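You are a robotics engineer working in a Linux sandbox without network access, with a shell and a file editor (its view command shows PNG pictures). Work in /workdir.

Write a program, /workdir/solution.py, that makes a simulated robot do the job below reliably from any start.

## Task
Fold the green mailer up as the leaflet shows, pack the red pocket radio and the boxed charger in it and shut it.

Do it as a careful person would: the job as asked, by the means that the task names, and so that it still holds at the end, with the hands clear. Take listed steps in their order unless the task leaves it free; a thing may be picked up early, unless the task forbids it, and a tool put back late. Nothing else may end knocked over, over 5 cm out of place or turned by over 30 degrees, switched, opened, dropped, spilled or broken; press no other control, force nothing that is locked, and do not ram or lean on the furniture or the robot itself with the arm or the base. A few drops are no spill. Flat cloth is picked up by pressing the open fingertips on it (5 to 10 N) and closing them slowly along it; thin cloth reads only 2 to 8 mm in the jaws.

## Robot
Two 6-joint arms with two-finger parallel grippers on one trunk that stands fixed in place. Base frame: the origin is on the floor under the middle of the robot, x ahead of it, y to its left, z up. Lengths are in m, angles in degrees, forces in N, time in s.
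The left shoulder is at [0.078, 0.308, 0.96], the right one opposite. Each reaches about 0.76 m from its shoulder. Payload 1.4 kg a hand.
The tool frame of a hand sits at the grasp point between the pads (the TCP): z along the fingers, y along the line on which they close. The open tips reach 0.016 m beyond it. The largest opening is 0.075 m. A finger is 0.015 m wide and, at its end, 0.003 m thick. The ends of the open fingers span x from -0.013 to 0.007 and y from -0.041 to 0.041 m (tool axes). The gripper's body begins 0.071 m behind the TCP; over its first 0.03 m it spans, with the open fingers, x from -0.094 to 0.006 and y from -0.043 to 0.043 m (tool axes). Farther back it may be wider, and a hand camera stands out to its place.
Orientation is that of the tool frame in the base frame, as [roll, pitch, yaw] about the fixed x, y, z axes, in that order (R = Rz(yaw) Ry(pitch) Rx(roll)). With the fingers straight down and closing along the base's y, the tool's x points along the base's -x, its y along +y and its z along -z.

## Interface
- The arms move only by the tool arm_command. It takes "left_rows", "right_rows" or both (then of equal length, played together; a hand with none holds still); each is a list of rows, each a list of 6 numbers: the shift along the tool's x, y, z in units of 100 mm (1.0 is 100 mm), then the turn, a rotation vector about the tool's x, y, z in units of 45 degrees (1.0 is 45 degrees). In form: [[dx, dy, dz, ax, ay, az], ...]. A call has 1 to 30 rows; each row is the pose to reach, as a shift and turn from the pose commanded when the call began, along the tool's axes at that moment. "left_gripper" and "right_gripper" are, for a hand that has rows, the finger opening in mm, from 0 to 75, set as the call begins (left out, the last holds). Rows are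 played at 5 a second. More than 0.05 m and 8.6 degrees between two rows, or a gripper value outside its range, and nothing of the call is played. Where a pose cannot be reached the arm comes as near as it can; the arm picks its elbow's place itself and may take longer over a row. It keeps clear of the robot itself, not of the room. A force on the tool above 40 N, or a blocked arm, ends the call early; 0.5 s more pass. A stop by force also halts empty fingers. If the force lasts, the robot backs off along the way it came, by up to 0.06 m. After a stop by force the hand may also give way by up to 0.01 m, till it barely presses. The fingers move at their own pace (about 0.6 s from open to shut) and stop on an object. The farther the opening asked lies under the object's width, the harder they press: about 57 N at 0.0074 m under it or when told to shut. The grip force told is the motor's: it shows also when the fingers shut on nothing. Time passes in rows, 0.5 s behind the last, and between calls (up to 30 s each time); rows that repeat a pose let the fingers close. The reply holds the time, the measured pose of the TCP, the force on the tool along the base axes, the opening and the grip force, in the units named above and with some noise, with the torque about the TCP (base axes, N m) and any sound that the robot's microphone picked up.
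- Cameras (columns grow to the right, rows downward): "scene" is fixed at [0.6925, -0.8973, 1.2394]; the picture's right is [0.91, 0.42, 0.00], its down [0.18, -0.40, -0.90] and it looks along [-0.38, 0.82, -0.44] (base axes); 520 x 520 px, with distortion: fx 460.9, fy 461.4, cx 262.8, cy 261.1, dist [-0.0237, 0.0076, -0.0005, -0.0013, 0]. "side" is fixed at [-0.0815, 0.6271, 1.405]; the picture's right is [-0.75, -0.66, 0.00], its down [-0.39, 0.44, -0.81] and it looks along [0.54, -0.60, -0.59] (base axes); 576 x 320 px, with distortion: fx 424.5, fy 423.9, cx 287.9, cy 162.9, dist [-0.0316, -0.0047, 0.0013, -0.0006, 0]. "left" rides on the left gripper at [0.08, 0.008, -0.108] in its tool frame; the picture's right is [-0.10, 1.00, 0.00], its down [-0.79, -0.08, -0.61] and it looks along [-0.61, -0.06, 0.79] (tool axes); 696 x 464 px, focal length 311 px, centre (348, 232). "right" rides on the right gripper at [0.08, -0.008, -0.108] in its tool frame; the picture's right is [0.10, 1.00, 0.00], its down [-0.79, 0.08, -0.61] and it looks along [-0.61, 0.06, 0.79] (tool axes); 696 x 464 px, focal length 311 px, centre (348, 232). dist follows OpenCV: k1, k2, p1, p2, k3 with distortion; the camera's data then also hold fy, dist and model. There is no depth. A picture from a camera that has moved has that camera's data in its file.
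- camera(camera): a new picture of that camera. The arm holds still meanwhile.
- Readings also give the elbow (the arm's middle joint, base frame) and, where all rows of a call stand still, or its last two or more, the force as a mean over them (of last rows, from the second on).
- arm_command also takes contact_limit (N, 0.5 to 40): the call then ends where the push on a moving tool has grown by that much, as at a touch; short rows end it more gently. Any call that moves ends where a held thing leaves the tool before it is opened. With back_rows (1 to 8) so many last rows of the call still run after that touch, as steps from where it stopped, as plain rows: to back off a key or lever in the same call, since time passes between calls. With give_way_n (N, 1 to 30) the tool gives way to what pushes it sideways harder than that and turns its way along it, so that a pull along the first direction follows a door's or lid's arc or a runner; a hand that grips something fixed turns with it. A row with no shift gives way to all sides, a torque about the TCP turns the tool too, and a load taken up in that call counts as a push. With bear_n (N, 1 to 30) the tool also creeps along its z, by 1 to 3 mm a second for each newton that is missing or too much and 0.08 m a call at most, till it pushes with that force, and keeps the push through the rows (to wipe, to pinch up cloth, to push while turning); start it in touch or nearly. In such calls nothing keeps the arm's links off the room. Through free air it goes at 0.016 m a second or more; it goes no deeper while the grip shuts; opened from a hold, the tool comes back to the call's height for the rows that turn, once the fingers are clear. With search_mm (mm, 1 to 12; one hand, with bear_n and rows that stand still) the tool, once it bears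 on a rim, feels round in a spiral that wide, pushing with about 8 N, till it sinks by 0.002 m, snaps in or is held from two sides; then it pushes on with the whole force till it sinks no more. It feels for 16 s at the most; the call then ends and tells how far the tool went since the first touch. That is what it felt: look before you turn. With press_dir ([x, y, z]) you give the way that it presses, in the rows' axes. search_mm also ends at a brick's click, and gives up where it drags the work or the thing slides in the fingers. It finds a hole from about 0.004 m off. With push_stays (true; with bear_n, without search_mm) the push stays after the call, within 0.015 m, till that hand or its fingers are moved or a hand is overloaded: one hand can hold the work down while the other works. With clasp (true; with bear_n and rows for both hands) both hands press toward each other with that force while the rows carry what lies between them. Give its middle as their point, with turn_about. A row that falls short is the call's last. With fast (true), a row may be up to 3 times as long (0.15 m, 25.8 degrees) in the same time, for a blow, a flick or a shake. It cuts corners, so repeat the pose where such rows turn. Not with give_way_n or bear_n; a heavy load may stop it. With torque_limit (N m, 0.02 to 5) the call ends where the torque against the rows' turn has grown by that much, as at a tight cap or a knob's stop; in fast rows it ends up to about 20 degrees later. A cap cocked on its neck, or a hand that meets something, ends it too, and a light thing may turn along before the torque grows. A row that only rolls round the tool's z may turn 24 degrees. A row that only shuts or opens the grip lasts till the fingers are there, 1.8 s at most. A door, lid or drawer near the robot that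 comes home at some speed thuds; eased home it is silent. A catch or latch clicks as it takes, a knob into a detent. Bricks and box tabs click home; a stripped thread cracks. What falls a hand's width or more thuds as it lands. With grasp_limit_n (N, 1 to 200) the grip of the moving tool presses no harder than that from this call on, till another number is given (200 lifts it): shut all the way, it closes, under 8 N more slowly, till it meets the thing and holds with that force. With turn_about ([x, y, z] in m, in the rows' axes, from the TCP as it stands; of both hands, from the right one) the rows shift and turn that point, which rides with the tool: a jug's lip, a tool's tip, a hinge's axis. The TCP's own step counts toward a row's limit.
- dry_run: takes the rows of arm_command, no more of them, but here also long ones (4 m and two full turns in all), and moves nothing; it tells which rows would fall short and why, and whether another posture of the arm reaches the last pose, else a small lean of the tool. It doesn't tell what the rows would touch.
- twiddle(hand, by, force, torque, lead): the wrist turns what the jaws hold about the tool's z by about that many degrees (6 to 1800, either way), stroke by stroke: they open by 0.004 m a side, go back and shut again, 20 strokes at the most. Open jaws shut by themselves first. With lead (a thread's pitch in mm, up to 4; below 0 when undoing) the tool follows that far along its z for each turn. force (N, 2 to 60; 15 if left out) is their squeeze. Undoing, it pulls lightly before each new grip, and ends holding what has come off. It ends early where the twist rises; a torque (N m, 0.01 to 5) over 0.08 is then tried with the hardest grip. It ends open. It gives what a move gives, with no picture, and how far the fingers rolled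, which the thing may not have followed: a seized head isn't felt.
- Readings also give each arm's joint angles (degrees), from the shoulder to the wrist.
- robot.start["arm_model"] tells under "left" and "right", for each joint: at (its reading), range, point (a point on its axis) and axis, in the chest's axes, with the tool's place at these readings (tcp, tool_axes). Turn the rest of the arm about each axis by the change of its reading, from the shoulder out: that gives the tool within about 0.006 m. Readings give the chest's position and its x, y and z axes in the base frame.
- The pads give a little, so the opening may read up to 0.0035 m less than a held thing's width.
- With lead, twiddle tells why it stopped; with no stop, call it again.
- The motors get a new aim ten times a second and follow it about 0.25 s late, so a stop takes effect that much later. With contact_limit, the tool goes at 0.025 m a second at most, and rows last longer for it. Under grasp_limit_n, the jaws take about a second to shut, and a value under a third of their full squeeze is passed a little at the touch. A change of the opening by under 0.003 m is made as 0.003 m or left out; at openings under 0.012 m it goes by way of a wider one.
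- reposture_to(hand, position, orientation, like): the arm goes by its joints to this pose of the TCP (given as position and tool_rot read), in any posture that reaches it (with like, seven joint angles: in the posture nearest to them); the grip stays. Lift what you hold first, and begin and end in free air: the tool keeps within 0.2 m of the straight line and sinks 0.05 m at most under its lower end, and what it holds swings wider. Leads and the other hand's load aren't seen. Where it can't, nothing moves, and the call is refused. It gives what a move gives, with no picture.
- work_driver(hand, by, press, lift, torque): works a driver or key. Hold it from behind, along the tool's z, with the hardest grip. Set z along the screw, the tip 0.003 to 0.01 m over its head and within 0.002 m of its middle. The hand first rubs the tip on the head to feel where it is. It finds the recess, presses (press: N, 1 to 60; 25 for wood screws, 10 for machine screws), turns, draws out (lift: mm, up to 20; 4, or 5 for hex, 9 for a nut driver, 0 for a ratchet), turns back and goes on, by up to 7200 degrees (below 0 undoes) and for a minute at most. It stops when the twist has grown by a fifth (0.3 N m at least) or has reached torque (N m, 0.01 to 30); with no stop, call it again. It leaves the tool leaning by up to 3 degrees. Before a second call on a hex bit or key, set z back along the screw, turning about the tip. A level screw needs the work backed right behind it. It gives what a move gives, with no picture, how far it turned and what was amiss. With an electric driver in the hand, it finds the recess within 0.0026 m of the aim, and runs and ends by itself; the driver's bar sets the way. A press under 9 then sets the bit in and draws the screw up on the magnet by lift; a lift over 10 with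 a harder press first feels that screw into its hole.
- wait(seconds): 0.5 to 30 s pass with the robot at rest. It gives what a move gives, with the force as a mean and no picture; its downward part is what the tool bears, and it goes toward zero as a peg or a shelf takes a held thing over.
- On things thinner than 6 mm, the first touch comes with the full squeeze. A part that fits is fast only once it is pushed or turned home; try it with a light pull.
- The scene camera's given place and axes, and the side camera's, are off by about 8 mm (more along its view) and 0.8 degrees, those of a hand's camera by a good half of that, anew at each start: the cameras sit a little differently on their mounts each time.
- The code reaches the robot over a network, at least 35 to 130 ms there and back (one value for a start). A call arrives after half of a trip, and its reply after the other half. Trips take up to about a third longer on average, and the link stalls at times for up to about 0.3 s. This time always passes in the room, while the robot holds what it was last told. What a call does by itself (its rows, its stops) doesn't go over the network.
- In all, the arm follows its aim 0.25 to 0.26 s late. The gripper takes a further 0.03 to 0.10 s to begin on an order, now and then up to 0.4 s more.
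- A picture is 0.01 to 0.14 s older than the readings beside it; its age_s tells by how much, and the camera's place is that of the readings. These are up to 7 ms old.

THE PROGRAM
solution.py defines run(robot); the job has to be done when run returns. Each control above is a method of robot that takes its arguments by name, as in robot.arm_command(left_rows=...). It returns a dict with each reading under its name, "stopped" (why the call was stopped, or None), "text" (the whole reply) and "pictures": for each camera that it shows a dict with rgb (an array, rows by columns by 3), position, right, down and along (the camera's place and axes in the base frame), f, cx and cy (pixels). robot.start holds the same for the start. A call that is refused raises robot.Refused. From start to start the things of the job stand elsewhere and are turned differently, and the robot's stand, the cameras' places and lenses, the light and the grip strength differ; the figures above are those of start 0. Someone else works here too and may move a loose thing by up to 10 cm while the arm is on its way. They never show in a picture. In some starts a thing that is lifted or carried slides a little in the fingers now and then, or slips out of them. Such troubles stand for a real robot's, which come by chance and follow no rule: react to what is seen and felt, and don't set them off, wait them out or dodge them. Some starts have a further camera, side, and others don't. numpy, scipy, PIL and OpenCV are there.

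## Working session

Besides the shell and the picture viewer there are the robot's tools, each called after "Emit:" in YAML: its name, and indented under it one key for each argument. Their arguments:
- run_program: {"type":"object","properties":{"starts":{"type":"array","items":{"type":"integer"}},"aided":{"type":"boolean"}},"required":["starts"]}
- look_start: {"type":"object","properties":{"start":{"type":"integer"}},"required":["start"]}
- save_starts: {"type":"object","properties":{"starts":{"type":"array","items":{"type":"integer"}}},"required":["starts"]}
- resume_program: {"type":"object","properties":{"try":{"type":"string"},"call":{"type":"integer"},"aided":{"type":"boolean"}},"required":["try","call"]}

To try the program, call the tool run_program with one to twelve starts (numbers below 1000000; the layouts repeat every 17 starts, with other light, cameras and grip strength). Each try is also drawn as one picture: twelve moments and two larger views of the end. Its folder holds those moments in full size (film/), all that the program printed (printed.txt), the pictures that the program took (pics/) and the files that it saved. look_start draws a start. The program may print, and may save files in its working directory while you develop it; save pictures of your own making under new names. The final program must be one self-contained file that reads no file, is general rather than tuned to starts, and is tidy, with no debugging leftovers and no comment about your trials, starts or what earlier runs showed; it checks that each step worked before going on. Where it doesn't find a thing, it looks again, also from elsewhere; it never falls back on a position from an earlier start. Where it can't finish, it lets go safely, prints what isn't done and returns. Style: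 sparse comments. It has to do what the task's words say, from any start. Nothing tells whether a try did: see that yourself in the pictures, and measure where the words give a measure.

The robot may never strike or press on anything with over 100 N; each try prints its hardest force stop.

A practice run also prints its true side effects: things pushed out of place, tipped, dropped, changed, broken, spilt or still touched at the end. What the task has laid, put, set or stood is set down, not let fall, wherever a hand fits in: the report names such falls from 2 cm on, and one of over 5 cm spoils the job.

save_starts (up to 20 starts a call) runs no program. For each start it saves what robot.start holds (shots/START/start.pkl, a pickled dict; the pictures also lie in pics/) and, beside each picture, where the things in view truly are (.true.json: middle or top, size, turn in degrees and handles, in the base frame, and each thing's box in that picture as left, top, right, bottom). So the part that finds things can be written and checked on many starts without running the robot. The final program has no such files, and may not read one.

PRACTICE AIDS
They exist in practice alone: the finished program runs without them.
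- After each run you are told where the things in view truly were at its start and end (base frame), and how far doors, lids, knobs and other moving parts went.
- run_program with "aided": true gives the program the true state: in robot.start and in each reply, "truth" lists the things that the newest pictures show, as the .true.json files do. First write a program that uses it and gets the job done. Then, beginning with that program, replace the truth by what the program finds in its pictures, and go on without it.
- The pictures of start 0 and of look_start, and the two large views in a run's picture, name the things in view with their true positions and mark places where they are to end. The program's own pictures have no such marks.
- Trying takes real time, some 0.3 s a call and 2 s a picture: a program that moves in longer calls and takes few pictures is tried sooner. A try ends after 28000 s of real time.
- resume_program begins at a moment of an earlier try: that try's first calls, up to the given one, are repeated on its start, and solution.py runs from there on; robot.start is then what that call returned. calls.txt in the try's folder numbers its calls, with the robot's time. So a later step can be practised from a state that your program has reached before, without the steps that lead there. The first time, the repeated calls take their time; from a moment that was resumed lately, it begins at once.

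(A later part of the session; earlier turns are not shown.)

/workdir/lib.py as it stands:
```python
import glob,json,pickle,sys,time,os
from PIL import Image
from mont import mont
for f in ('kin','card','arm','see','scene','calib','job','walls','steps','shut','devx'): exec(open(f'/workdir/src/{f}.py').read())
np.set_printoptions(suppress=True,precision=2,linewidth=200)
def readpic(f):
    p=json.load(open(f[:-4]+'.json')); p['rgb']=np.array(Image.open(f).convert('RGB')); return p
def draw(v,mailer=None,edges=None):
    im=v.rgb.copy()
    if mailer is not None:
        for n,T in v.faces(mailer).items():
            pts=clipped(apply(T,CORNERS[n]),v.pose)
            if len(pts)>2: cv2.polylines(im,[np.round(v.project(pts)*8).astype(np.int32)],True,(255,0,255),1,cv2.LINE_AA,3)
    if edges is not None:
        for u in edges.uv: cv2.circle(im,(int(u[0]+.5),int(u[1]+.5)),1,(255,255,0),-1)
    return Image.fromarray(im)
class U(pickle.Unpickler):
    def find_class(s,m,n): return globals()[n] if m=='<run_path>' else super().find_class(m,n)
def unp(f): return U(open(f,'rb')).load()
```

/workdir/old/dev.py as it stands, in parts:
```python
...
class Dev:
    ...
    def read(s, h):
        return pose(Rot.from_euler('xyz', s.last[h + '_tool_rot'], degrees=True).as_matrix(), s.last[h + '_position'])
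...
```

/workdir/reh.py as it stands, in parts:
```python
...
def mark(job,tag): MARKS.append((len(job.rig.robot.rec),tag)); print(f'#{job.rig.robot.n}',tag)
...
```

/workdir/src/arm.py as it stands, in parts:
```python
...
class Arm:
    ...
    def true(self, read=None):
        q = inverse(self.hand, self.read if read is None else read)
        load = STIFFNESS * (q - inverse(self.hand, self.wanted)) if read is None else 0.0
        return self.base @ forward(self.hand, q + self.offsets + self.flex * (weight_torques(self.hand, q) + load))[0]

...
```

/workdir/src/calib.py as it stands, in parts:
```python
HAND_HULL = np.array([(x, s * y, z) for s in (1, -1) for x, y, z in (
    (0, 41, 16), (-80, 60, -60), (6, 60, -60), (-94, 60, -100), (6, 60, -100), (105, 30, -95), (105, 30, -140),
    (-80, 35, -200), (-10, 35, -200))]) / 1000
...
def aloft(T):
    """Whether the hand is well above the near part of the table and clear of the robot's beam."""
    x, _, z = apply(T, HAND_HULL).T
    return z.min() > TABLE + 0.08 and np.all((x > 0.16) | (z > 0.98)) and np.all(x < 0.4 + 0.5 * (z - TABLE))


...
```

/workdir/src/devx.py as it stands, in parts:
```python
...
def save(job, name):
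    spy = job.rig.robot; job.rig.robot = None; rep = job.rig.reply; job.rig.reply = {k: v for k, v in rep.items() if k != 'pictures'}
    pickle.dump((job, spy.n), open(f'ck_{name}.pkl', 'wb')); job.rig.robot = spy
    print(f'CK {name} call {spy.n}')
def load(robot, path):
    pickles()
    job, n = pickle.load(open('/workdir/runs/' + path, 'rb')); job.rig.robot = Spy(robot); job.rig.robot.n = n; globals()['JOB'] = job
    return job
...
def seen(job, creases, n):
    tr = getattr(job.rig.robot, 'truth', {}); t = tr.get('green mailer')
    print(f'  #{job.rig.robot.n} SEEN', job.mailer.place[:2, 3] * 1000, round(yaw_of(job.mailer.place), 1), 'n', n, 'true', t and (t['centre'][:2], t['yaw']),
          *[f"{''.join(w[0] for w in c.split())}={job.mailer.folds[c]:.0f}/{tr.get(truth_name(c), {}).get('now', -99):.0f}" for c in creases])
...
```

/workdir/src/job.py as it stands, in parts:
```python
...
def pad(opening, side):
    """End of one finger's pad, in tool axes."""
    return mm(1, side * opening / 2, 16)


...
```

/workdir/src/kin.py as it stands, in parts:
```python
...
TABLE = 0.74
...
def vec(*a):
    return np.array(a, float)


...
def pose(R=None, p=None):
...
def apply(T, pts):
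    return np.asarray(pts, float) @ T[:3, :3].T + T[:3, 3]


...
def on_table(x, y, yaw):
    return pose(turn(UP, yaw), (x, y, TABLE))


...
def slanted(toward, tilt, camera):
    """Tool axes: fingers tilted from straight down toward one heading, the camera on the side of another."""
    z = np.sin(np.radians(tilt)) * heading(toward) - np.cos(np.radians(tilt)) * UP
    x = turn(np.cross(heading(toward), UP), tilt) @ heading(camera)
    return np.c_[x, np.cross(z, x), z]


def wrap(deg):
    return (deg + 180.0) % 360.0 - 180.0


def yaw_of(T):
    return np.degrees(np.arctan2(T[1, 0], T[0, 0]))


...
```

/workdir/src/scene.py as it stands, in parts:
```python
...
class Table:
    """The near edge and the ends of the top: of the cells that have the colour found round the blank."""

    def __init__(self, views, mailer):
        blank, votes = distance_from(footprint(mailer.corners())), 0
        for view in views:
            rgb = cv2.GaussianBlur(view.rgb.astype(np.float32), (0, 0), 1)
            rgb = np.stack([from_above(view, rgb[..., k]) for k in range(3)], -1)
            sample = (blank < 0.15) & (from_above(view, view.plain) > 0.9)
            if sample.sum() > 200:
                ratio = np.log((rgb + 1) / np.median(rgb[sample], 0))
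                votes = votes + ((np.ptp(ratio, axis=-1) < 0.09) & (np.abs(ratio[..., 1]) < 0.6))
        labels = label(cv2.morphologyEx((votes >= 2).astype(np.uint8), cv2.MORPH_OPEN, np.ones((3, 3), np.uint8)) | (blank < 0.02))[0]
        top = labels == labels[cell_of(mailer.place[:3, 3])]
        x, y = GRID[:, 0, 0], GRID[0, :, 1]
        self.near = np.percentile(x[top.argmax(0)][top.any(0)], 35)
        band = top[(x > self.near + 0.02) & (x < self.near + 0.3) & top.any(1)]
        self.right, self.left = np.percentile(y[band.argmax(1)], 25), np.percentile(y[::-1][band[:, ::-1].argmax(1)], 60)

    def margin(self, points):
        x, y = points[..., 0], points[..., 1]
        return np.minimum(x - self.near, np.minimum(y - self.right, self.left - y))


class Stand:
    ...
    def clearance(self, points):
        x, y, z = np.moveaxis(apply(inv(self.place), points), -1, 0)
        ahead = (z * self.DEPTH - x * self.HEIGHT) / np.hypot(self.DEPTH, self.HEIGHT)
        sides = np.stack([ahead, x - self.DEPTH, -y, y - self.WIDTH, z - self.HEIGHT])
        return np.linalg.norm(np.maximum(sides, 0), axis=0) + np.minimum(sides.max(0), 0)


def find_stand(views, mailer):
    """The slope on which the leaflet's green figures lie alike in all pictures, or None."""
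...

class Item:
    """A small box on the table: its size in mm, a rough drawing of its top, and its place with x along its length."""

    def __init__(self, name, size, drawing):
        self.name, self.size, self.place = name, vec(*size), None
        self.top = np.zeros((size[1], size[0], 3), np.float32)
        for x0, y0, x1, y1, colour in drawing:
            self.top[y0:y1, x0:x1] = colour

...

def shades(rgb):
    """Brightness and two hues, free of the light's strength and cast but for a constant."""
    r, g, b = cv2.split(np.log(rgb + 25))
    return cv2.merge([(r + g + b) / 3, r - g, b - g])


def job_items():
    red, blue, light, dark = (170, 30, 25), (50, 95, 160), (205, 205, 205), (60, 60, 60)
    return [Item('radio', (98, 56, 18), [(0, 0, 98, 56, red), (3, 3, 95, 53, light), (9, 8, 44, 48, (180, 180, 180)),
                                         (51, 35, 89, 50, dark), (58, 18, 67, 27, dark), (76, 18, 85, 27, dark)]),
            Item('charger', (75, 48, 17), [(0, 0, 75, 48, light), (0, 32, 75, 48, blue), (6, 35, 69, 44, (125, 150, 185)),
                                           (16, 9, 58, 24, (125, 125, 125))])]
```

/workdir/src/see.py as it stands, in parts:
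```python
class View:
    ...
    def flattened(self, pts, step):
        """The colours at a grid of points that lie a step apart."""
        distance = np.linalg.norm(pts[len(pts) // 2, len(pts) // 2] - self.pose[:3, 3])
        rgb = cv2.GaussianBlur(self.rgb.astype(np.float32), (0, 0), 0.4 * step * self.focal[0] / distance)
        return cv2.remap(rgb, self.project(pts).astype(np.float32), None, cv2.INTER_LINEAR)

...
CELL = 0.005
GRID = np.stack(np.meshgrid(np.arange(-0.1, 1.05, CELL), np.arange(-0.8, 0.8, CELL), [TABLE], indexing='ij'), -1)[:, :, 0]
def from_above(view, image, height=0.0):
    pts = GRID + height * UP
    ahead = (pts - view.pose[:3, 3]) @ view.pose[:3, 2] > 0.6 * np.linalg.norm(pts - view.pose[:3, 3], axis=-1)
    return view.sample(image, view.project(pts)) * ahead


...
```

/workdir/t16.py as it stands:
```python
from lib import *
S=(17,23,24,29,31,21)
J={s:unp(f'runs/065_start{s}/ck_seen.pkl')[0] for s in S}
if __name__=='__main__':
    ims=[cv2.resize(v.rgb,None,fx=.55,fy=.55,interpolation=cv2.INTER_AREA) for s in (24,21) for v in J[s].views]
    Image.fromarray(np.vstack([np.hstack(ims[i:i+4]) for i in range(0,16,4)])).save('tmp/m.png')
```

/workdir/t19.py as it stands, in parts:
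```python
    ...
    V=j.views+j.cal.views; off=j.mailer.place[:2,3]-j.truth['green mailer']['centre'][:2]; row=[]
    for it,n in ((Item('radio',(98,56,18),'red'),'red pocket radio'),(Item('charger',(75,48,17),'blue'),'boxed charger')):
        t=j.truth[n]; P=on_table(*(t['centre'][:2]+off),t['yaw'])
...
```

View /workdir/tmp/m.png

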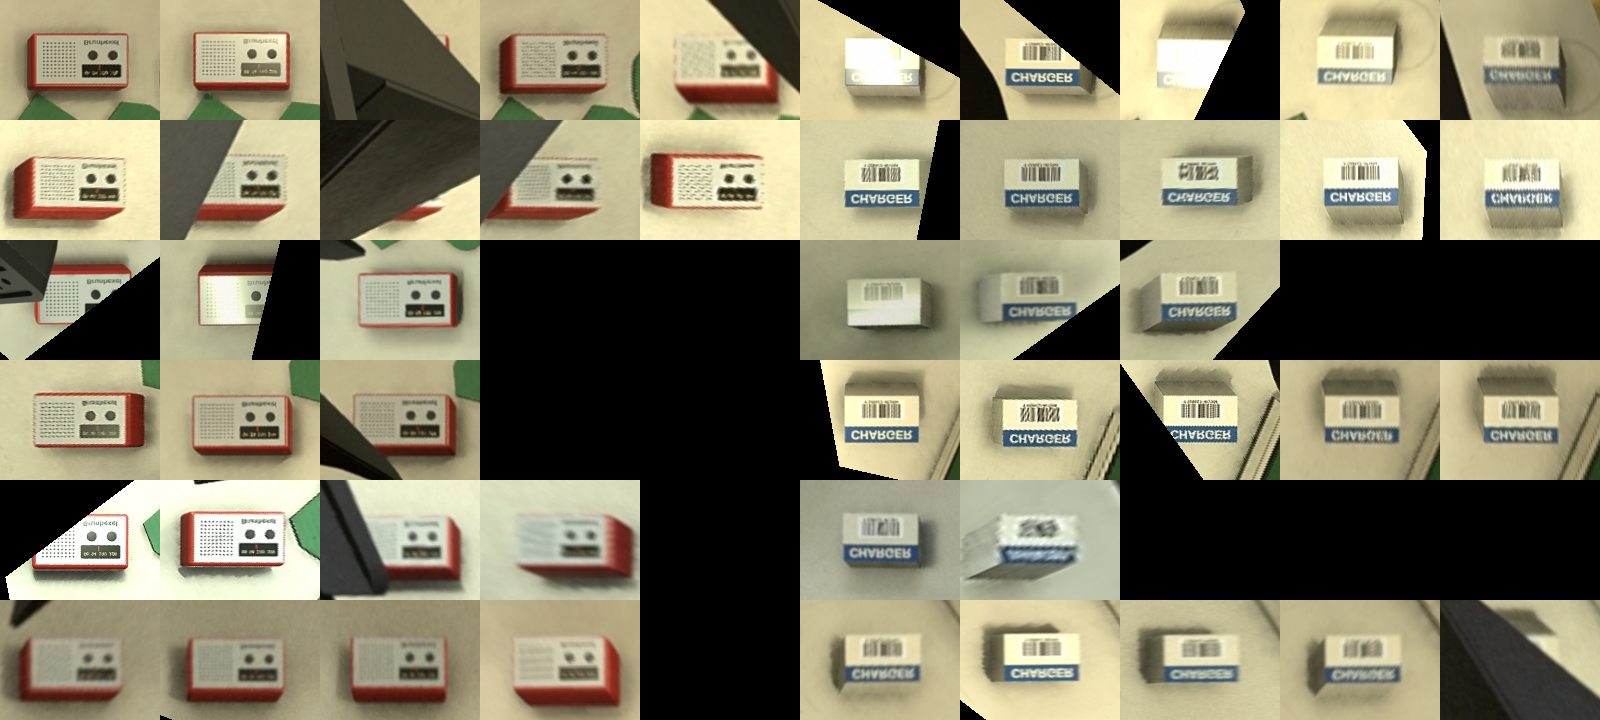

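```bash
cd /workdir; python3 - <<'E'
import json,glob
for s in range(17):
    T={}
    for f in glob.glob(f'shots/{s}/pics/*.true.json'):
        d=json.load(open(f)); d=d if isinstance(d,list) else d.get('things',d)
        for t in d: T[t['name']]=t
    print(s,[(n[:14],t.get('centre') and [round(x,2) for x in t['centre'][:2]],t.get('size') and [round(x*1000) for x in t['size']],t.get('yaw')) for n,t in T.items() if not n.startswith('green mailer')])
E
python3 t16.py
```

```text
0 [('red pocket rad', [0.55, -0.31], [98, 56, 18], 49.0), ('boxed charger', [0.36, 0.16], [75, 48, 17], -160.0), ('leaflet', [0.62, 0.31], [420, 193, 265], -86.0)]
1 [('red pocket rad', [0.62, -0.23], [98, 56, 18], -123.0), ('boxed charger', [0.41, 0.43], [75, 48, 17], 91.0)]
2 [('red pocket rad', [0.43, -0.37], [98, 56, 18], -132.0), ('boxed charger', [0.31, 0.2], [75, 48, 17], 44.0)]
3 [('red pocket rad', [0.43, -0.36], [98, 56, 18], 87.0), ('boxed charger', [0.35, 0.43], [75, 48, 17], -139.0)]
4 [('red pocket rad', [0.55, -0.26], [98, 56, 18], 76.0), ('boxed charger', [0.52, 0.37], [75, 48, 17], 39.0)]
5 [('red pocket rad', [0.47, -0.44], [98, 56, 18], 69.0), ('boxed charger', [0.43, 0.12], [75, 48, 17], 74.0)]
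6 [('red pocket rad', [0.7, -0.31], [98, 56, 18], -6.0), ('boxed charger', [0.51, 0.25], [75, 48, 17], 159.0)]
7 [('red pocket rad', [0.28, -0.35], [98, 56, 18], -169.0), ('boxed charger', [0.29, 0.23], [75, 48, 17], 105.0)]
8 [('red pocket rad', [0.36, -0.21], [98, 56, 18], -178.0), ('boxed charger', [0.28, 0.48], [75, 48, 17], -109.0)]
9 [('red pocket rad', [0.5, -0.19], [98, 56, 18], 2.0), ('boxed charger', [0.43, 0.38], [75, 48, 17], 170.0)]
10 [('red pocket rad', [0.55, -0.46], [98, 56, 18], 36.0), ('boxed charger', [0.39, 0.22], [75, 48, 17], -123.0)]
11 [('red pocket rad', [0.45, -0.3], [98, 56, 18], 5.0), ('boxed charger', [0.39, 0.23], [75, 48, 17], -154.0), ('leaflet', [0.66, 0.37], [420, 193, 265], -82.0)]
12 [('red pocket rad', [0.41, -0.46], [98, 56, 18], 128.0), ('boxed charger', [0.5, 0.11], [75, 48, 17], -28.0), ('leaflet', [0.68, 0.27], [420, 193, 265], -95.0)]
13 [('red pocket rad', [0.38, -0.46], [98, 56, 18], -123.0), ('boxed charger', [0.44, 0.33], [75, 48, 17], -108.0)]
14 [('red pocket rad', [0.33, -0.26], [98, 56, 18], 49.0), ('boxed charger', [0.32, 0.42], [75, 48, 17], 126.0)]
15 [('red pocket rad', [0.48, -0.43], [98, 56, 18], 24.0), ('boxed charger', [0.46, 0.2], [75, 48, 17], -79.0), ('leaflet', [0.65, 0.36], [420, 193, 265], -96.0), ('folded orange ', [0.45, 0.87], [189, 229, 21], -91.0)]
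16 [('red pocket rad', [0.58, -0.35], [98, 56, 18], -176.0), ('boxed charger', [0.46, 0.28], [75, 48, 17], 22.0)]
```

View /workdir/tmp/m.png

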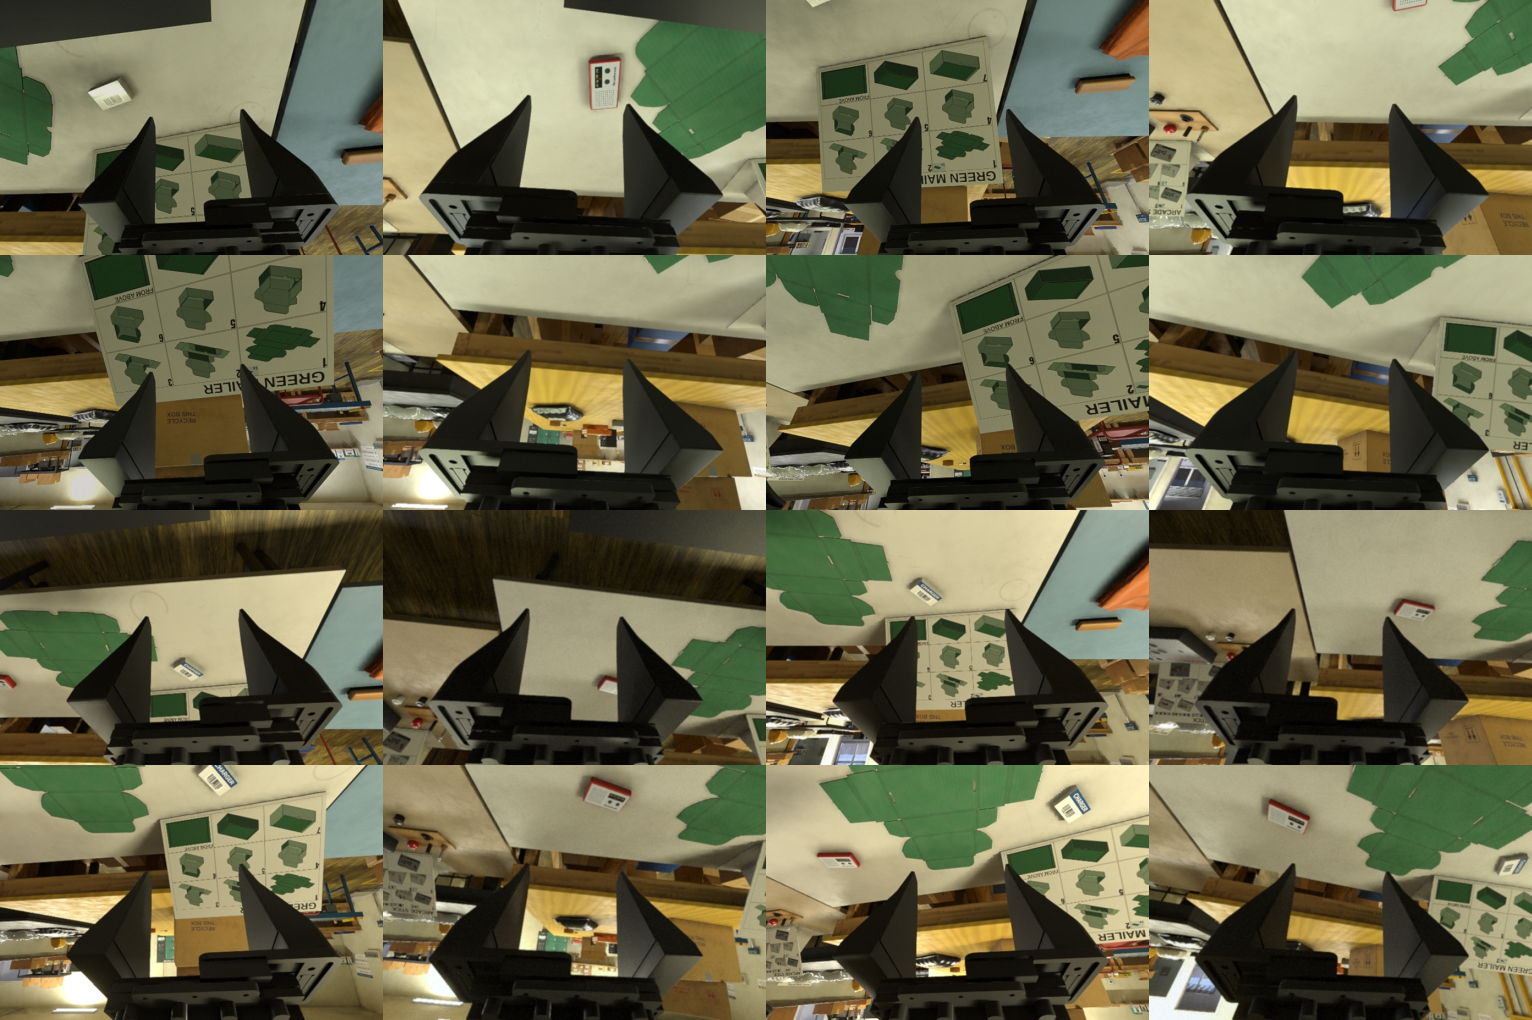

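```bash
cd /workdir; python3 - <<'E'
s=open('src/scene.py').read()
a=s.index('class Item:')
s=s[:a]+'''def shades(rgb):
    """Brightness and two hues, free of the light's strength and cast but for a constant."""
    r, g, b = cv2.split(np.log(rgb + 25.0))
    return cv2.merge([(r + g + b) / 3, r - g, b - g])


class Item:
    """A small box on the table: its size in mm, its hue, a rough drawing of its top, and its place with x along its length."""

    def __init__(self, name, size, hue, drawing):
        self.name, self.size, self.hue, self.place = name, vec(*size), vec(*hue), None
        self.top = np.zeros((size[1], size[0], 3), np.float32)
        for x0, y0, x1, y1, colour in drawing:
            self.top[y0:y1, x0:x1] = colour

    def corners(self, place=None):
        return apply(self.place if place is None else place, vec((1, 1, 0), (-1, 1, 0), (-1, -1, 0), (1, -1, 0)) * self.size / 2000)

    def coloured(self, view):
        mask = (shades(view.rgb.astype(np.float32))[..., 1:] @ self.hue > 1) & (view.rgb.max(-1) > 70)
        return cv2.GaussianBlur(from_above(view, cv2.blur(mask.astype(np.float32), (3, 3)), self.size[2] / 1000), (0, 0), 4)

    def match(self, views, near, span, step, yaws):
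        """The best likeness to the drawing within a span of a point, in the mean of two views, and its place."""
        top = shades(cv2.resize(self.top, tuple(2 * np.round(self.size[:2] / step / 2000 - 0.5).astype(int) + 1), interpolation=cv2.INTER_AREA))
        top -= top.mean((0, 1))
        half, size = int((span + 0.06) / step), top.shape[1::-1]
        line = np.arange(-half, half + 1) * step
        pts = np.stack(np.meshgrid(line, line, [0]), -1)[:, :, 0] + (near[0], near[1], TABLE + self.size[2] / 1000)
        patches = [shades(view.flattened(pts, step)) for view in views]
        inside, best = np.hypot(*np.meshgrid(line, line)) < span, (-1.0, 0, 0, 0)
        for yaw in yaws:
            scores = []
            for patch in patches:
                patch = cv2.warpAffine(patch, cv2.getRotationMatrix2D((half, half), yaw, 1), patch.shape[:2])
                spread = (cv2.blur(patch * patch, size) - cv2.blur(patch, size) ** 2).sum(-1) + 0.004
                product = sum(cv2.filter2D(patch[..., k], -1, top[..., k]) for k in range(3))
                scores.append(product / np.sqrt(spread * np.sum(top * top) * size[0] * size[1]))
            score = np.sort(scores, 0)[-2:].mean(0) * inside
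            i, j = np.unravel_index(score.argmax(), score.shape)
            best = max(best, (score[i, j], yaw, line[j], line[i]))
        return best[0], on_table(near[0], near[1], best[1]) @ pose(p=(*best[2:], 0))

    def find(self, views, region):
        """Seek the item among the spots of its hue on some cells of the table; tells whether it is seen."""
        marks = [self.coloured(view) for view in views]
        votes, best = np.sum(marks, 0) * region, 0.45
        for _ in range(3):
            cell = np.unravel_index(votes.argmax(), votes.shape)
            showing = [view for view, mark in zip(views, marks) if mark[cell] > 0.02]
            if votes[cell] < 0.03 or not showing:
                break
            place = self.match(showing, GRID[cell], 0.07, 0.003, range(0, 360, 12))[1]
            likeness, place = self.match(showing, place[:3, 3], 0.009, 0.001, yaw_of(place) + np.arange(-10, 11, 2))
            self.scores.append(round(likeness, 2))
            if likeness > best:
                best, self.place = likeness, place
            votes = votes * (np.linalg.norm(GRID - GRID[cell], axis=-1) > 0.09)
        return best > 0.45


def job_items():
    red, blue, light, dark = (170, 30, 25), (50, 95, 160), (205, 205, 205), (60, 60, 60)
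    return [Item('radio', (98, 56, 18), (2, 0), [(0, 0, 98, 56, red), (3, 3, 95, 53, light), (9, 8, 44, 48, (180, 180, 180)),
                                                 (51, 35, 89, 50, dark), (58, 18, 67, 27, dark), (76, 18, 85, 27, dark)]),
            Item('charger', (75, 48, 17), (-5, 5), [(0, 0, 75, 48, light), (0, 32, 75, 48, blue), (6, 35, 69, 44, (125, 150, 185)),
                                                    (16, 9, 58, 24, (125, 125, 125))])]
'''
open('src/scene.py','w').write(s)
E
cat > t18.py <<'E'
from t16 import *
cv2.setNumThreads(1)
acc={}
for s,j in J.items():
    V=j.views+j.cal.views; tb=Table(V,j.mailer); st=find_stand(V,j.mailer)
    region=(tb.margin(GRID)>0)&(st.clearance(GRID)>0)
    off=j.mailer.place[:2,3]-j.truth['green mailer']['centre'][:2]
    for it,n in zip(job_items(),('red pocket radio','boxed charger')):
        it.scores=[]; t0=time.time(); ok=it.find(V,region); t=j.truth[n]; t1=time.time()
        err=lambda: ((1000*(it.place[:2,3]-off-t['centre'][:2])).round().tolist(),round(wrap(yaw_of(it.place)-t['yaw'])))
        print(s,it.name,it.scores,ok and err(),round(t1-t0,1))
        o=[]; P=it.place
        for v in V:
            it.scores=[]; ok=it.find([v],region); e=ok and err()
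            if it.scores: o.append(f'{max(it.scores):.2f}'+('' if not ok else '+' if np.hypot(*e[0])<7 and abs(e[1])<6 else f'!{np.hypot(*e[0]):.0f}/{e[1]}'))
            if ok and o[-1][-1]=='+' and max(it.scores)>0.58:
                L,W,H=it.size; g=np.stack(np.meshgrid(np.arange(L)-L/2+.5,np.arange(W)-W/2+.5,[H]),-1)[:,:,0]/1000
                p=v.flattened(apply(it.place,g),0.001); acc.setdefault(it.name,[]).append(p/np.percentile(p,85,axis=(0,1))*205)
        print('     ',*o)
ims=[]
for it in job_items():
    m=np.median(acc[it.name],0); ims.append(np.pad(np.vstack([m,it.top]),((0,112-2*len(m)),(0,4),(0,0))))
Image.fromarray(cv2.resize(np.hstack(ims).clip(0,255).astype(np.uint8),None,fx=5,fy=5,interpolation=cv2.INTER_NEAREST)).save('tmp/m.png')
E
python3 t18.py
```

```text
17 radio [np.float32(0.64), np.float32(0.6), np.float32(0.34)] ([2.0, -2.0], -1) 4.6
      0.46+ 0.58+ 0.28 0.59+ 0.61+ 0.26 0.59+ 0.63+ 0.37 0.37 0.33 0.68+ 0.62+
17 charger [np.float32(0.64), np.float32(0.65), np.float32(0.37)] ([430.0, -193.0], 70) 1.5
      0.66!472/70 0.64!445/70 0.75!34/-180 0.68!439/70 0.68!458/70 0.66!592/28
23 radio [np.float32(0.56), np.float32(0.56), np.float32(0.4)] ([-3.0, 1.0], 0) 4.0
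      0.48+ 0.54+ 0.35 0.30 0.55+ 0.52+ 0.56+ 0.44 0.53+ 0.34 0.32 0.34 0.56+ 0.29 0.34
23 charger [np.float32(0.67), np.float32(0.66), np.float32(0.62)] ([331.0, -218.0], 111) 2.0
      0.41 0.75+ 0.52!450/99 0.79+ 0.66!430/111 0.81+ 0.75+ 0.72!535/59 0.76+ 0.71!402/111 0.66!448/111
24 radio [np.float32(0.57)] ([-4.0, 1.0], -1) 1.6
      0.61+ 0.37 0.58+ 0.34 0.57+ 0.35 0.29 0.41
24 charger [np.float32(0.61), np.float32(0.42), np.float32(0.59)] ([360.0, -242.0], 163) 1.9
      0.64!498/163 0.66!456/163 0.65!423/165 0.80+ 0.52!55/-109 0.57!509/159 0.64!429/165 0.75+
29 radio [np.float32(0.59), np.float32(0.59), np.float32(0.58)] ([2.0, 0.0], 0) 2.9
      0.47+ 0.58+ 0.58+ 0.59+ 0.31 0.36 0.59+ 0.31 0.61+ 0.28
29 charger [np.float32(0.53), np.float32(0.65), np.float32(0.71)] ([0.0, 3.0], 0) 2.3
      0.50!67/-26 0.74!10/0 0.64!371/-62 0.73+ 0.65!337/-62 0.73!34/-180 0.65!310/-62 0.65+ 0.55!30/-180 0.68!345/-62 0.67!355/-80 0.75+
31 radio [np.float32(0.51), np.float32(0.34)] ([1.0, -3.0], -1) 2.2
      0.57+ 0.41 0.28 0.39 0.50+ 0.39 0.34 0.34
31 charger [np.float32(0.51), np.float32(0.42), np.float32(0.49)] ([375.0, -350.0], 144) 2.2
      0.77+ 0.49!200/-34 0.50!692/66 0.46!312/116 0.45 0.56!430/142 0.53!578/94 0.63!203/-126 0.46!578/138 0.56!531/56 0.75+ 0.60!630/54
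21 radio [np.float32(0.64), np.float32(0.64), np.float32(0.26)] ([-2.0, -2.0], 0) 3.6
      0.32 0.36 0.61+ 0.65+ 0.62+ 0.64+ 0.32 0.41 0.43 0.56+ 0.54+ 0.26
21 charger [np.float32(0.44), np.float32(0.78), np.float32(0.59)] ([3.0, -2.0], -1) 2.2
      0.77+ 0.63!478/-129 0.62+ 0.61!435/-125 0.77!29/179 0.54!417/169 0.52!45/-145 0.53!42/-179 0.75!31/179 0.65!353/141
```

View /workdir/tmp/m.png

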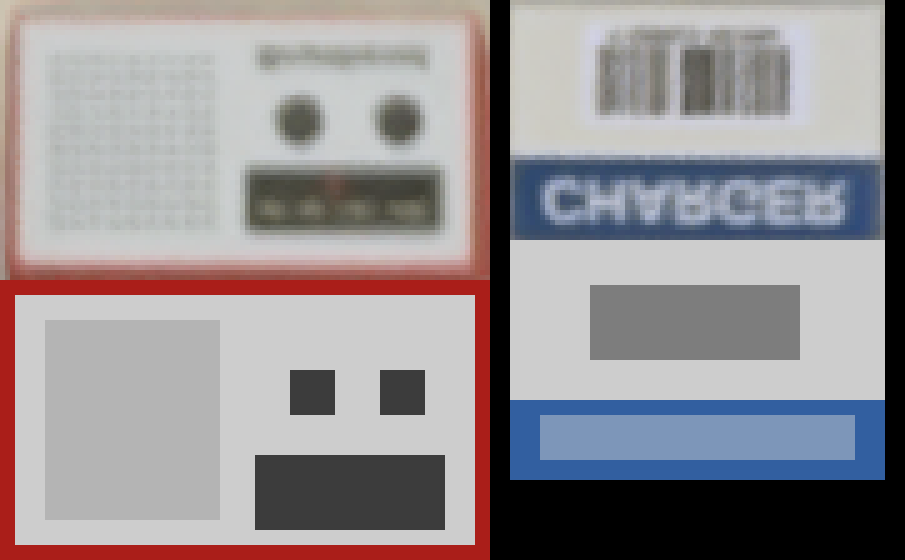

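```bash
cd /workdir; python3 - <<'E'
s=open('src/scene.py').read()
s=s.replace('''        self.top = np.zeros((size[1], size[0], 3), np.float32)
        for x0, y0, x1, y1, colour in drawing:
            self.top[y0:y1, x0:x1] = colour
''','''        top = np.zeros((size[1], size[0], 3), np.float32)
        for x0, y0, x1, y1, colour in drawing:
            top[y0:y1, x0:x1] = colour
        self.top = cv2.copyMakeBorder(top, *[border] * 4, cv2.BORDER_CONSTANT, value=(175, 175, 170))
''').replace('def __init__(self, name, size, hue, drawing):','def __init__(self, name, size, hue, border, drawing):')
s=s.replace("tuple(2 * np.round(self.size[:2] / step / 2000 - 0.5).astype(int) + 1)","tuple(2 * round(n / step / 2000 - 0.5) + 1 for n in self.top.shape[1::-1])")
s=s.replace("self.scores.append(round(likeness, 2))","self.scores.append(round(float(likeness), 2))")
a=s.index('def job_items')
s=s[:a]+'''def job_items():
    red, blue, light, dark = (170, 70, 60), (60, 95, 150), (205, 205, 205), (75, 75, 75)
    return [Item('radio', (98, 56, 18), (2, 0), 0,
                 [(0, 0, 98, 56, red), (2, 2, 96, 54, light), (9, 10, 44, 46, (180, 180, 180)), (51, 10, 86, 15, (160, 160, 160)),
                  (49, 33, 89, 46, dark), (55, 20, 64, 29, dark), (75, 20, 84, 29, dark)]),
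            Item('charger', (75, 48, 17), (-5, 5), 6,
                 [(0, 0, 75, 48, light), (0, 32, 75, 48, blue), (7, 35, 68, 45, (110, 135, 175)), (17, 8, 56, 23, dark)])]
'''
s=s.replace('''"""The near edge and the ends of the top: of the cells''','''"""The edges of the top: of the cells''')
s=s.replace('''        band = top[''','''        self.far = np.percentile(x[::-1][top[::-1].argmax(0)][top.any(0)], 70)
        band = top[''')
s=s.replace("return np.minimum(x - self.near, np.minimum(y - self.right, self.left - y))","return np.min([x - self.near, self.far - x, y - self.right, self.left - y], 0)")
open('src/scene.py','w').write(s)
s=open('t18.py').read()
s=s[:s.index('ims=[]')].replace("    region=","    print('table',np.round([tb.near,tb.far,tb.right,tb.left],2))\n    region=")
open('t18.py','w').write(s)
E
python3 t18.py
```

```text
table [ 0.29  1.05 -0.72  0.53]
17 radio [0.7, 0.69, 0.25] ([1.0, -1.0], 1) 3.1
      0.40 0.69+ 0.32 0.69+ 0.72+ 0.26 0.69+ 0.67+ 0.40 0.30 0.30 0.65+ 0.70+
17 charger [0.32, 0.35, 0.28] False 1.8
      0.35 0.36 0.41 0.37 0.38 0.38
table [ 0.32  1.05 -0.66  0.58]
23 radio [0.66, 0.66, 0.44] ([-0.0, 1.0], 2) 4.4
      0.60+ 0.65+ 0.32 0.28 0.64+ 0.65+ 0.66+ 0.55+ 0.67+ 0.31 0.45 0.27 0.68+ 0.27 0.27
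23 charger [0.36, 0.36, 0.32] False 2.6
      0.35 0.63+ 0.31 0.63+ 0.36 0.68+ 0.64+ 0.41 0.65+ 0.40 0.40
table [ 0.14  1.05 -0.68  0.57]
24 radio [0.67] ([-3.0, 0.0], -1) 1.5
      0.69+ 0.31 0.66+ 0.30 0.67+ 0.42 0.30 0.38
24 charger [0.33, 0.31, 0.34] False 2.3
      0.37 0.41 0.40 0.53+ 0.30 0.40 0.33 0.41
table [ 0.28  1.05 -0.72  0.49]
29 radio [0.69, 0.64, 0.72] ([0.0, -0.0], 0) 3.0
      0.60+ 0.72+ 0.68+ 0.64+ 0.27 0.39 0.57+ 0.28 0.66+ 0.29
29 charger [0.28, 0.34, 0.52] ([2.0, 1.0], 0) 2.1
      0.31 0.67!9/0 0.34 0.48!8/0 0.33 0.66+ 0.35 0.31 0.39 0.37 0.39 0.61+
table [ 0.18  0.71 -0.43  0.67]
31 radio [0.62, 0.31] ([2.0, -2.0], 1) 2.2
      0.65+ 0.26 0.27 0.34 0.64+ 0.37 0.28 0.43
31 charger [0.3, 0.37, 0.3] False 2.5
      0.33 0.32 0.35 0.35 0.27 0.38 0.34 0.33 0.38 0.62+ 0.38
table [ 0.27  1.05 -0.58  0.67]
21 radio [0.74, 0.73, 0.26] ([-1.0, -1.0], 0) 3.4
      0.30 0.30 0.72+ 0.74+ 0.73+ 0.75+ 0.26 0.35 0.38 0.70+ 0.56+ 0.26
21 charger [0.29, 0.6, 0.3] ([4.0, 1.0], -1) 2.6
      0.61+ 0.31 0.30 0.33 0.53!29/179 0.28 0.32 0.32 0.55+ 0.42
```

```bash
cd /workdir; python3 - <<'E'
s=open('src/scene.py').read()
s=s.replace('''        self.far = np.percentile(x[::-1][top[::-1].argmax(0)][top.any(0)], 70)
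''','')
s=s.replace("self.far - x,","self.near + self.DEPTH - x,").replace('''round the blank."""
''','''round the blank."""
    DEPTH = 0.53
''').replace('"""The edges of the top: of the cells','"""The near edge and the ends of the top: of the cells')
a=s.index('    def coloured'); b=s.index('    def match')
s=s[:a]+'''    def coloured(self, view):
        """Cells near small spots of the item's hue."""
        mask = (shades(view.rgb.astype(np.float32))[..., 1:] @ self.hue > 1) & (view.rgb.max(-1) > 70)
        spots = from_above(view, cv2.blur(mask.astype(np.float32), (3, 3)), self.size[2] / 1000)
        _, labels, boxes, _ = cv2.connectedComponentsWithStats((spots > 0.05).astype(np.uint8))
        return cv2.GaussianBlur(spots * (boxes[:, 2:4].max(1) < 0.17 / CELL)[labels], (0, 0), 4)

'''+s[b:]
open('src/scene.py','w').write(s)
E
sed -i 's/tb.far,//' t18.py; python3 t18.py
```

```text
table [ 0.29 -0.72  0.53]
17 radio [0.7, 0.69] ([1.0, -1.0], 1) 3.1
      0.40 0.69+ 0.32 0.69+ 0.72+ 0.26 0.69+ 0.67+ 0.40 0.30 0.30 0.65+ 0.70+
17 charger [0.36, 0.35, 0.28] False 2.0
      0.36 0.37 0.41 0.37 0.38
table [ 0.32 -0.66  0.58]
23 radio [0.66, 0.66, 0.44] ([-0.0, 1.0], 2) 4.2
      0.60+ 0.65+ 0.32 0.28 0.64+ 0.65+ 0.66+ 0.55+ 0.67+ 0.31 0.45 0.27 0.68+ 0.27 0.27
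23 charger [0.35, 0.66, 0.32] ([-2.0, -1.0], -1) 2.6
      0.63+ 0.29 0.63+ 0.36 0.68+ 0.64+ 0.38 0.66+ 0.40 0.36
table [ 0.14 -0.68  0.57]
24 radio [0.67] ([-3.0, 0.0], -1) 2.0
      0.69+ 0.31 0.66+ 0.30 0.67+ 0.42 0.30 0.38
24 charger [0.33, 0.34, 0.47] ([5.0, -0.0], -1) 3.7
      0.37 0.43 0.40 0.53+ 0.30 0.40 0.33 0.41
table [ 0.28 -0.72  0.49]
29 radio [0.69, 0.64, 0.72] ([0.0, -0.0], 0) 2.7
      0.60+ 0.72+ 0.68+ 0.64+ 0.27 0.39 0.57+ 0.28 0.66+ 0.29
29 charger [0.52, 0.34, 0.27] ([2.0, 1.0], 0) 2.1
      0.31 0.67!9/0 0.34 0.48!8/0 0.33 0.66+ 0.34 0.31 0.39 0.37 0.39 0.61+
table [ 0.18 -0.43  0.67]
31 radio [0.62, 0.31] ([2.0, -2.0], 1) 2.6
      0.65+ 0.26 0.27 0.34 0.64+ 0.37 0.28 0.43
31 charger [0.37, 0.34, 0.27] False 1.8
      0.33 0.35 0.27 0.38 0.34 0.33 0.38 0.62+ 0.38
table [ 0.27 -0.58  0.67]
21 radio [0.74, 0.73] ([-1.0, -1.0], 0) 3.6
      0.30 0.30 0.72+ 0.74+ 0.73+ 0.75+ 0.26 0.35 0.38 0.70+ 0.56+
21 charger [0.6, 0.31, 0.42] ([4.0, 1.0], -1) 2.0
      0.61+ 0.31 0.30 0.31 0.53!29/179 0.29 0.32 0.32 0.55+ 0.42
```

```bash
cd /workdir; cat > t20.py <<'E'
from t16 import *
it=job_items()[1]; ims=[]
for s in (17,31,24):
    j=J[s]; V=j.views+j.cal.views; tb=Table(V,j.mailer); st=find_stand(V,j.mailer)
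    region=(tb.margin(GRID)>0)&(st.clearance(GRID)>0)
    V=sorted(V,key=lambda v:-(it.coloured(v)*region).max())[:3]+[V[0]]
    for v in V:
        mask=(shades(v.rgb.astype(np.float32))[..., 1:] @ it.hue > 1) & (v.rgb.max(-1) > 70)
        im=v.rgb.copy(); im[mask]=(255,0,255); ims.append(cv2.resize(im,None,fx=.55,fy=.55,interpolation=cv2.INTER_AREA))
Image.fromarray(np.vstack([np.hstack(ims[i:i+4]) for i in range(0,12,4)])).save('tmp/m.png')
E
python3 t20.py
```

```text
(no output)
```

View /workdir/tmp/m.png

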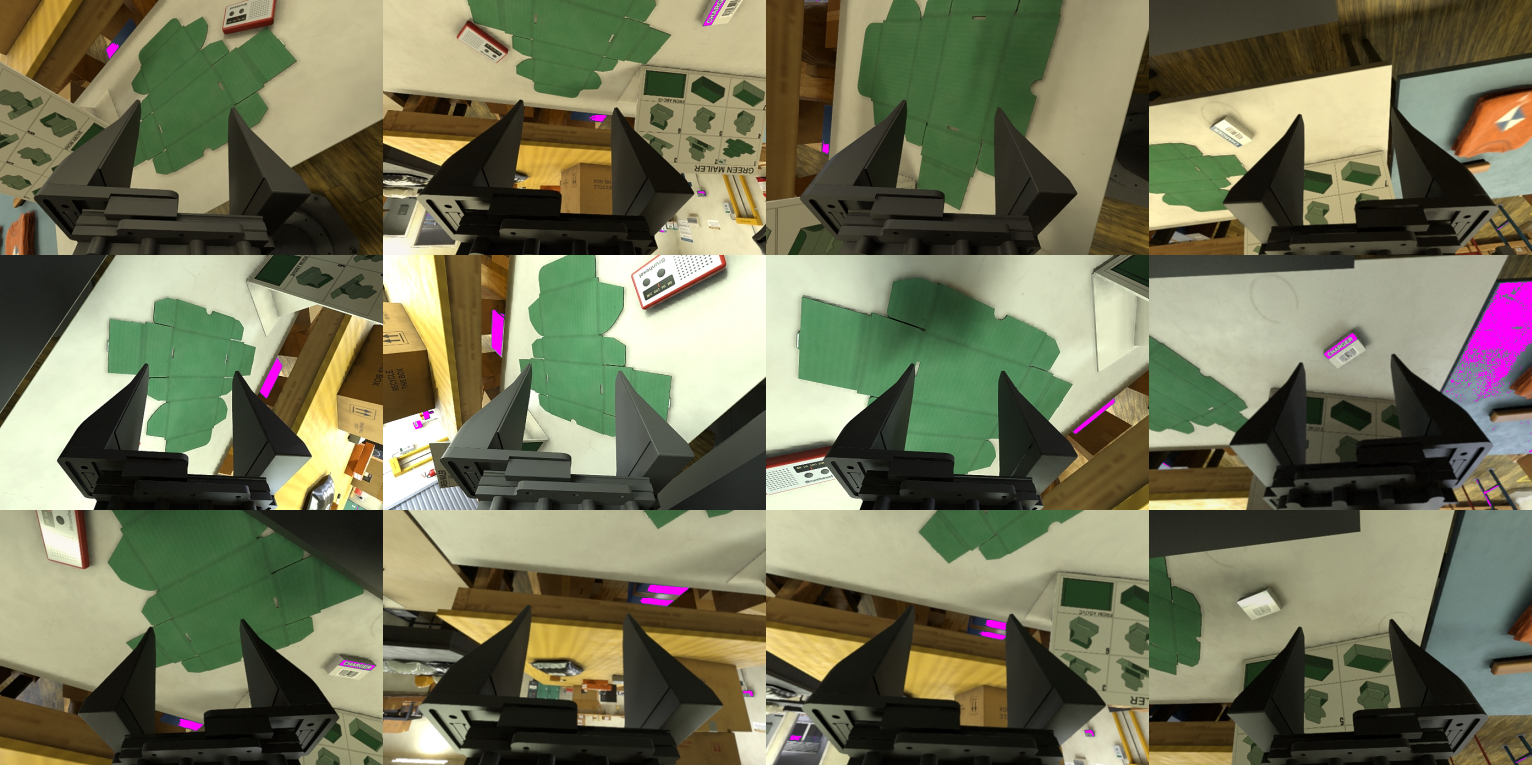

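```bash
cd /workdir; python3 - <<'E'
s=open('src/scene.py').read()
s=s.replace("self.near + self.DEPTH - x,","self.far - x,").replace('''    DEPTH = 0.53
''','').replace('"""The near edge and the ends of the top: of the cells','"""The edges of the top: of the cells')
s=s.replace('''        band = top[''','''        gaps = ~top[:, top.any(0)] & (x[:, None] > self.near + 0.3) | (x[:, None] > 1.0)
        self.far = np.percentile(x[gaps.argmax(0)], 70)
        self.top = top
        band = top[''')
s=s.replace("for _ in range(3):\n            cell","for _ in range(5):\n            cell")
open('src/scene.py','w').write(s)
E
cat > t20.py <<'E'
from t16 import *
ims=[]
for s,j in J.items():
    V=j.views+j.cal.views; tb=Table(V,j.mailer); st=find_stand(V,j.mailer)
    print(s,np.round([tb.near,tb.far,tb.far-tb.near,tb.right,tb.left],3))
    im=np.stack([tb.top*200,(tb.margin(GRID)>0)*120,(st.clearance(GRID)<0.001)*255],-1).astype(np.uint8); ims.append(im[::-1,::-1])
Image.fromarray(np.vstack([np.hstack(ims[:3]),np.hstack(ims[3:])])).save('tmp/m.png')
for (x, y, z), tilt, toward in (((0.22,0.42,0.95),3,0),((0.27,0.54,0.99),14,-35),((0.33,0.36,1.02),20,0),((0.30,0.2,0.99),14,45)):
    T=pose(slanted(toward,tilt,180+toward),(x,y,z)); print(margin('left',T),aloft(T),apply(T,HAND_HULL).min(0))
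E
python3 t20.py
```

```text
17 [ 0.28  0.85  0.57 -0.72  0.53]
23 [ 0.32  0.89  0.56 -0.67  0.57]
24 [ 0.14  0.67  0.53 -0.68  0.57]
29 [ 0.28  0.83  0.56 -0.72  0.49]
31 [ 0.18  0.71  0.54 -0.43  0.67]
21 [ 0.27  0.83  0.56 -0.58  0.67]
20.659563241952526 True [0.11 0.36 0.93]
9.79630462600062 True [0.14 0.45 0.97]
22.356038613015443 True [0.18 0.3  1.  ]
14.50651011912872 True [0.18 0.08 0.97]
```

View /workdir/tmp/m.png

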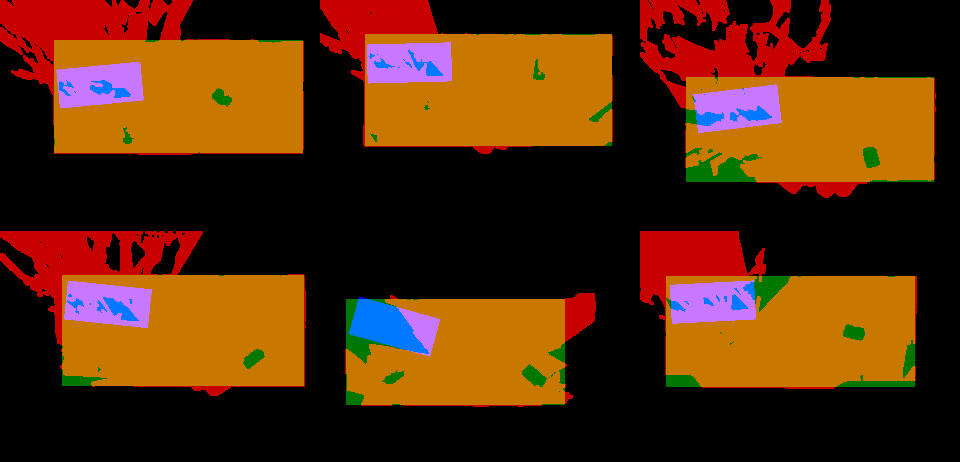

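```bash
cd /workdir; sed -i '/self.top = top$/d' src/scene.py; sed -i 's/tb.margin(GRID)>0)/tb.margin(GRID)>0.04)/' t18.py; python3 t18.py | grep -A1 charger; cat opt.py | head -40; cat t13.py | head -50
```

```text
17 charger [0.36, 0.35, 0.28] False 2.1
      0.36 0.37 0.41 0.37 0.38 0.38
--
23 charger [0.35, 0.66, 0.32, 0.36] ([-2.0, -1.0], -1) 2.9
      0.63+ 0.29 0.63+ 0.36 0.68+ 0.64+ 0.38 0.66+ 0.40 0.36
--
24 charger [0.33, 0.47, 0.34, 0.36] ([5.0, -0.0], -1) 2.6
      0.37 0.37 0.40 0.53+ 0.30 0.33 0.41
--
29 charger [0.52, 0.34, 0.27, 0.34] ([2.0, 1.0], 0) 2.5
      0.31 0.67!9/0 0.34 0.48!8/0 0.33 0.66+ 0.33 0.31 0.39 0.37 0.61+
--
31 charger [0.51, 0.34, 0.33] ([3.0, 2.0], 0) 1.4
      0.33 0.34 0.62+ 0.38
--
21 charger [0.6, 0.31, 0.42, 0.31] ([4.0, 1.0], -1) 2.2
      0.61+ 0.31 0.30 0.32 0.53!29/179 0.32 0.32 0.55+ 0.42
from lib import *
from scipy.spatial import cKDTree
from scipy.optimize import differential_evolution
def card_cloud(m, skip=(), step=3):
    P=[]
    for n,T in m.frames().items():
        if n in skip: continue
        c=(CORNERS[n][:,:2]*1000).astype(np.float32); lo,hi=c.min(0),c.max(0)
        g=[(x,y,0) for x in np.linspace(lo[0],hi[0],int((hi[0]-lo[0])/step)+2) for y in np.linspace(lo[1],hi[1],int((hi[1]-lo[1])/step)+2) if cv2.pointPolygonTest(c,(float(x),float(y)),False)>=0]
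        P.append(apply(T,np.array(g)/1000))
    return np.vstack(P)
def swept(hand,n0,n1,every=2):
    P=[]
    for f in ('tmp/rec.pkl','tmp/rec1.pkl'):
        r=[e for e in U2(open(f,'rb')).load() if e[1]==hand and n0<=e[0]<=n1]
        P+=[body(hand,e[2],e[3]) for e in r[::every]]
    P=np.vstack(P); return np.unique(np.round(P/0.004),axis=0)*0.004
class U2(pickle.Unpickler):
    def find_class(s,m,n): return globals()[n] if m in('<run_path>','__main__') else super().find_class(m,n)
def beam(P):
    m=(P[:,2]>.83)&(P[:,2]<.94); return (P[m,0].min()-.13)*1000 if m.any() else 99
from scipy.spatial import ConvexHull
_H={}
def hulls(w):
    if w not in _H:
        parts=[]
        for s in (1,-1):
            parts.append([(x,s*(w/2+y),z) for z,x0,t in ((16,-5,3),(-60,-80,26),(-71,-90,26)) for x in (x0,7) for y in (0,t)])
        parts.append([(x,y,z) for x in (-94,6) for y in (-43,43) for z in (-71,-101)])
        parts.append([(x,y,z) for x in (62,106) for y in (-26,26) for z in (-96,-140)])
        parts.append([(x,y,z) for x in (6,62) for y in (-15,15) for z in (-100,-125)])
        parts.append([(-44+34*np.cos(a),34*np.sin(a),z) for a in np.arange(0,6.2,.52) for z in (-101,-200)])
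        _H[w]=[np.unique(ConvexHull(np.array(p,float)).equations.round(5),axis=0) for p in parts]
    return _H[w]
def sdist(T,w,P):
    """signed distance (mm) from points to the hand"""
    q=apply(inv(T),P)*1000
    return min((q@E[:,:3].T+E[:,3]).max(1).min() for E in hulls(w))
from reh import *
np.set_printoptions(suppress=True,precision=0,linewidth=220)
def stages(f):
    rec,marks=pickle.load(open(f,'rb')); out={}
    for (i,tag),(j,_) in zip(marks,marks[1:]):
        if tag in('survey','carry','off','retire') : continue
        out.setdefault(tag,[]).extend(rec[i:j])
    return out
def thin(r,d=0.012,a=4):
    out=[];last={}
    for n,h,T,w in r:
        if h not in last or gap(last[h],T)[0]>d or gap(last[h],T)[1]>a: out.append((h,T,w)); last[h]=T
    return out
C={k:thin(v) for k,v in stages('tmp/reh1.pkl').items()}; Tr={k:thin(v) for k,v in stages('tmp/reh.pkl').items()}
def beam(P):
    m=(P[:,2]>.83)&(P[:,2]<.94); return (P[m,0].min()-.13)*1000 if m.any() else 99
def scan(keys,M):
    jm,bm=(99,''),(99,'')
    for k in keys:
        for h,T,w in C[k]:
            W=M@T; jm=min(jm,(round(margin(h,W)),k+':'+h[0]))
            if apply(W,mm(0,0,-100))[0]<0.30: bm=min(bm,(round(beam(body(h,W,w))),k+':'+h[0]))
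    return jm,bm
A=['break','back','front']; B=[k for k in C if k not in A]
if __name__=='__main__':
    print({k:len(v) for k,v in C.items()})
    import multiprocessing as mp
    jobs=[(A,c,y,180+d) for d in (0,20) for c in (0.30,0.34,0.38,0.42) for y in (-0.12,-0.06,0.0)]+[(B,c,y,-90+d) for d in (0,12,24) for c in (0.32,0.35,0.38,0.41) for y in (-0.13,-0.08,-0.03)]
    def f(a): return a[1:],scan(a[0],on_table(*a[1:]))
    with mp.Pool(2) as p:
        for r in p.map(f,jobs): print(*r)
```

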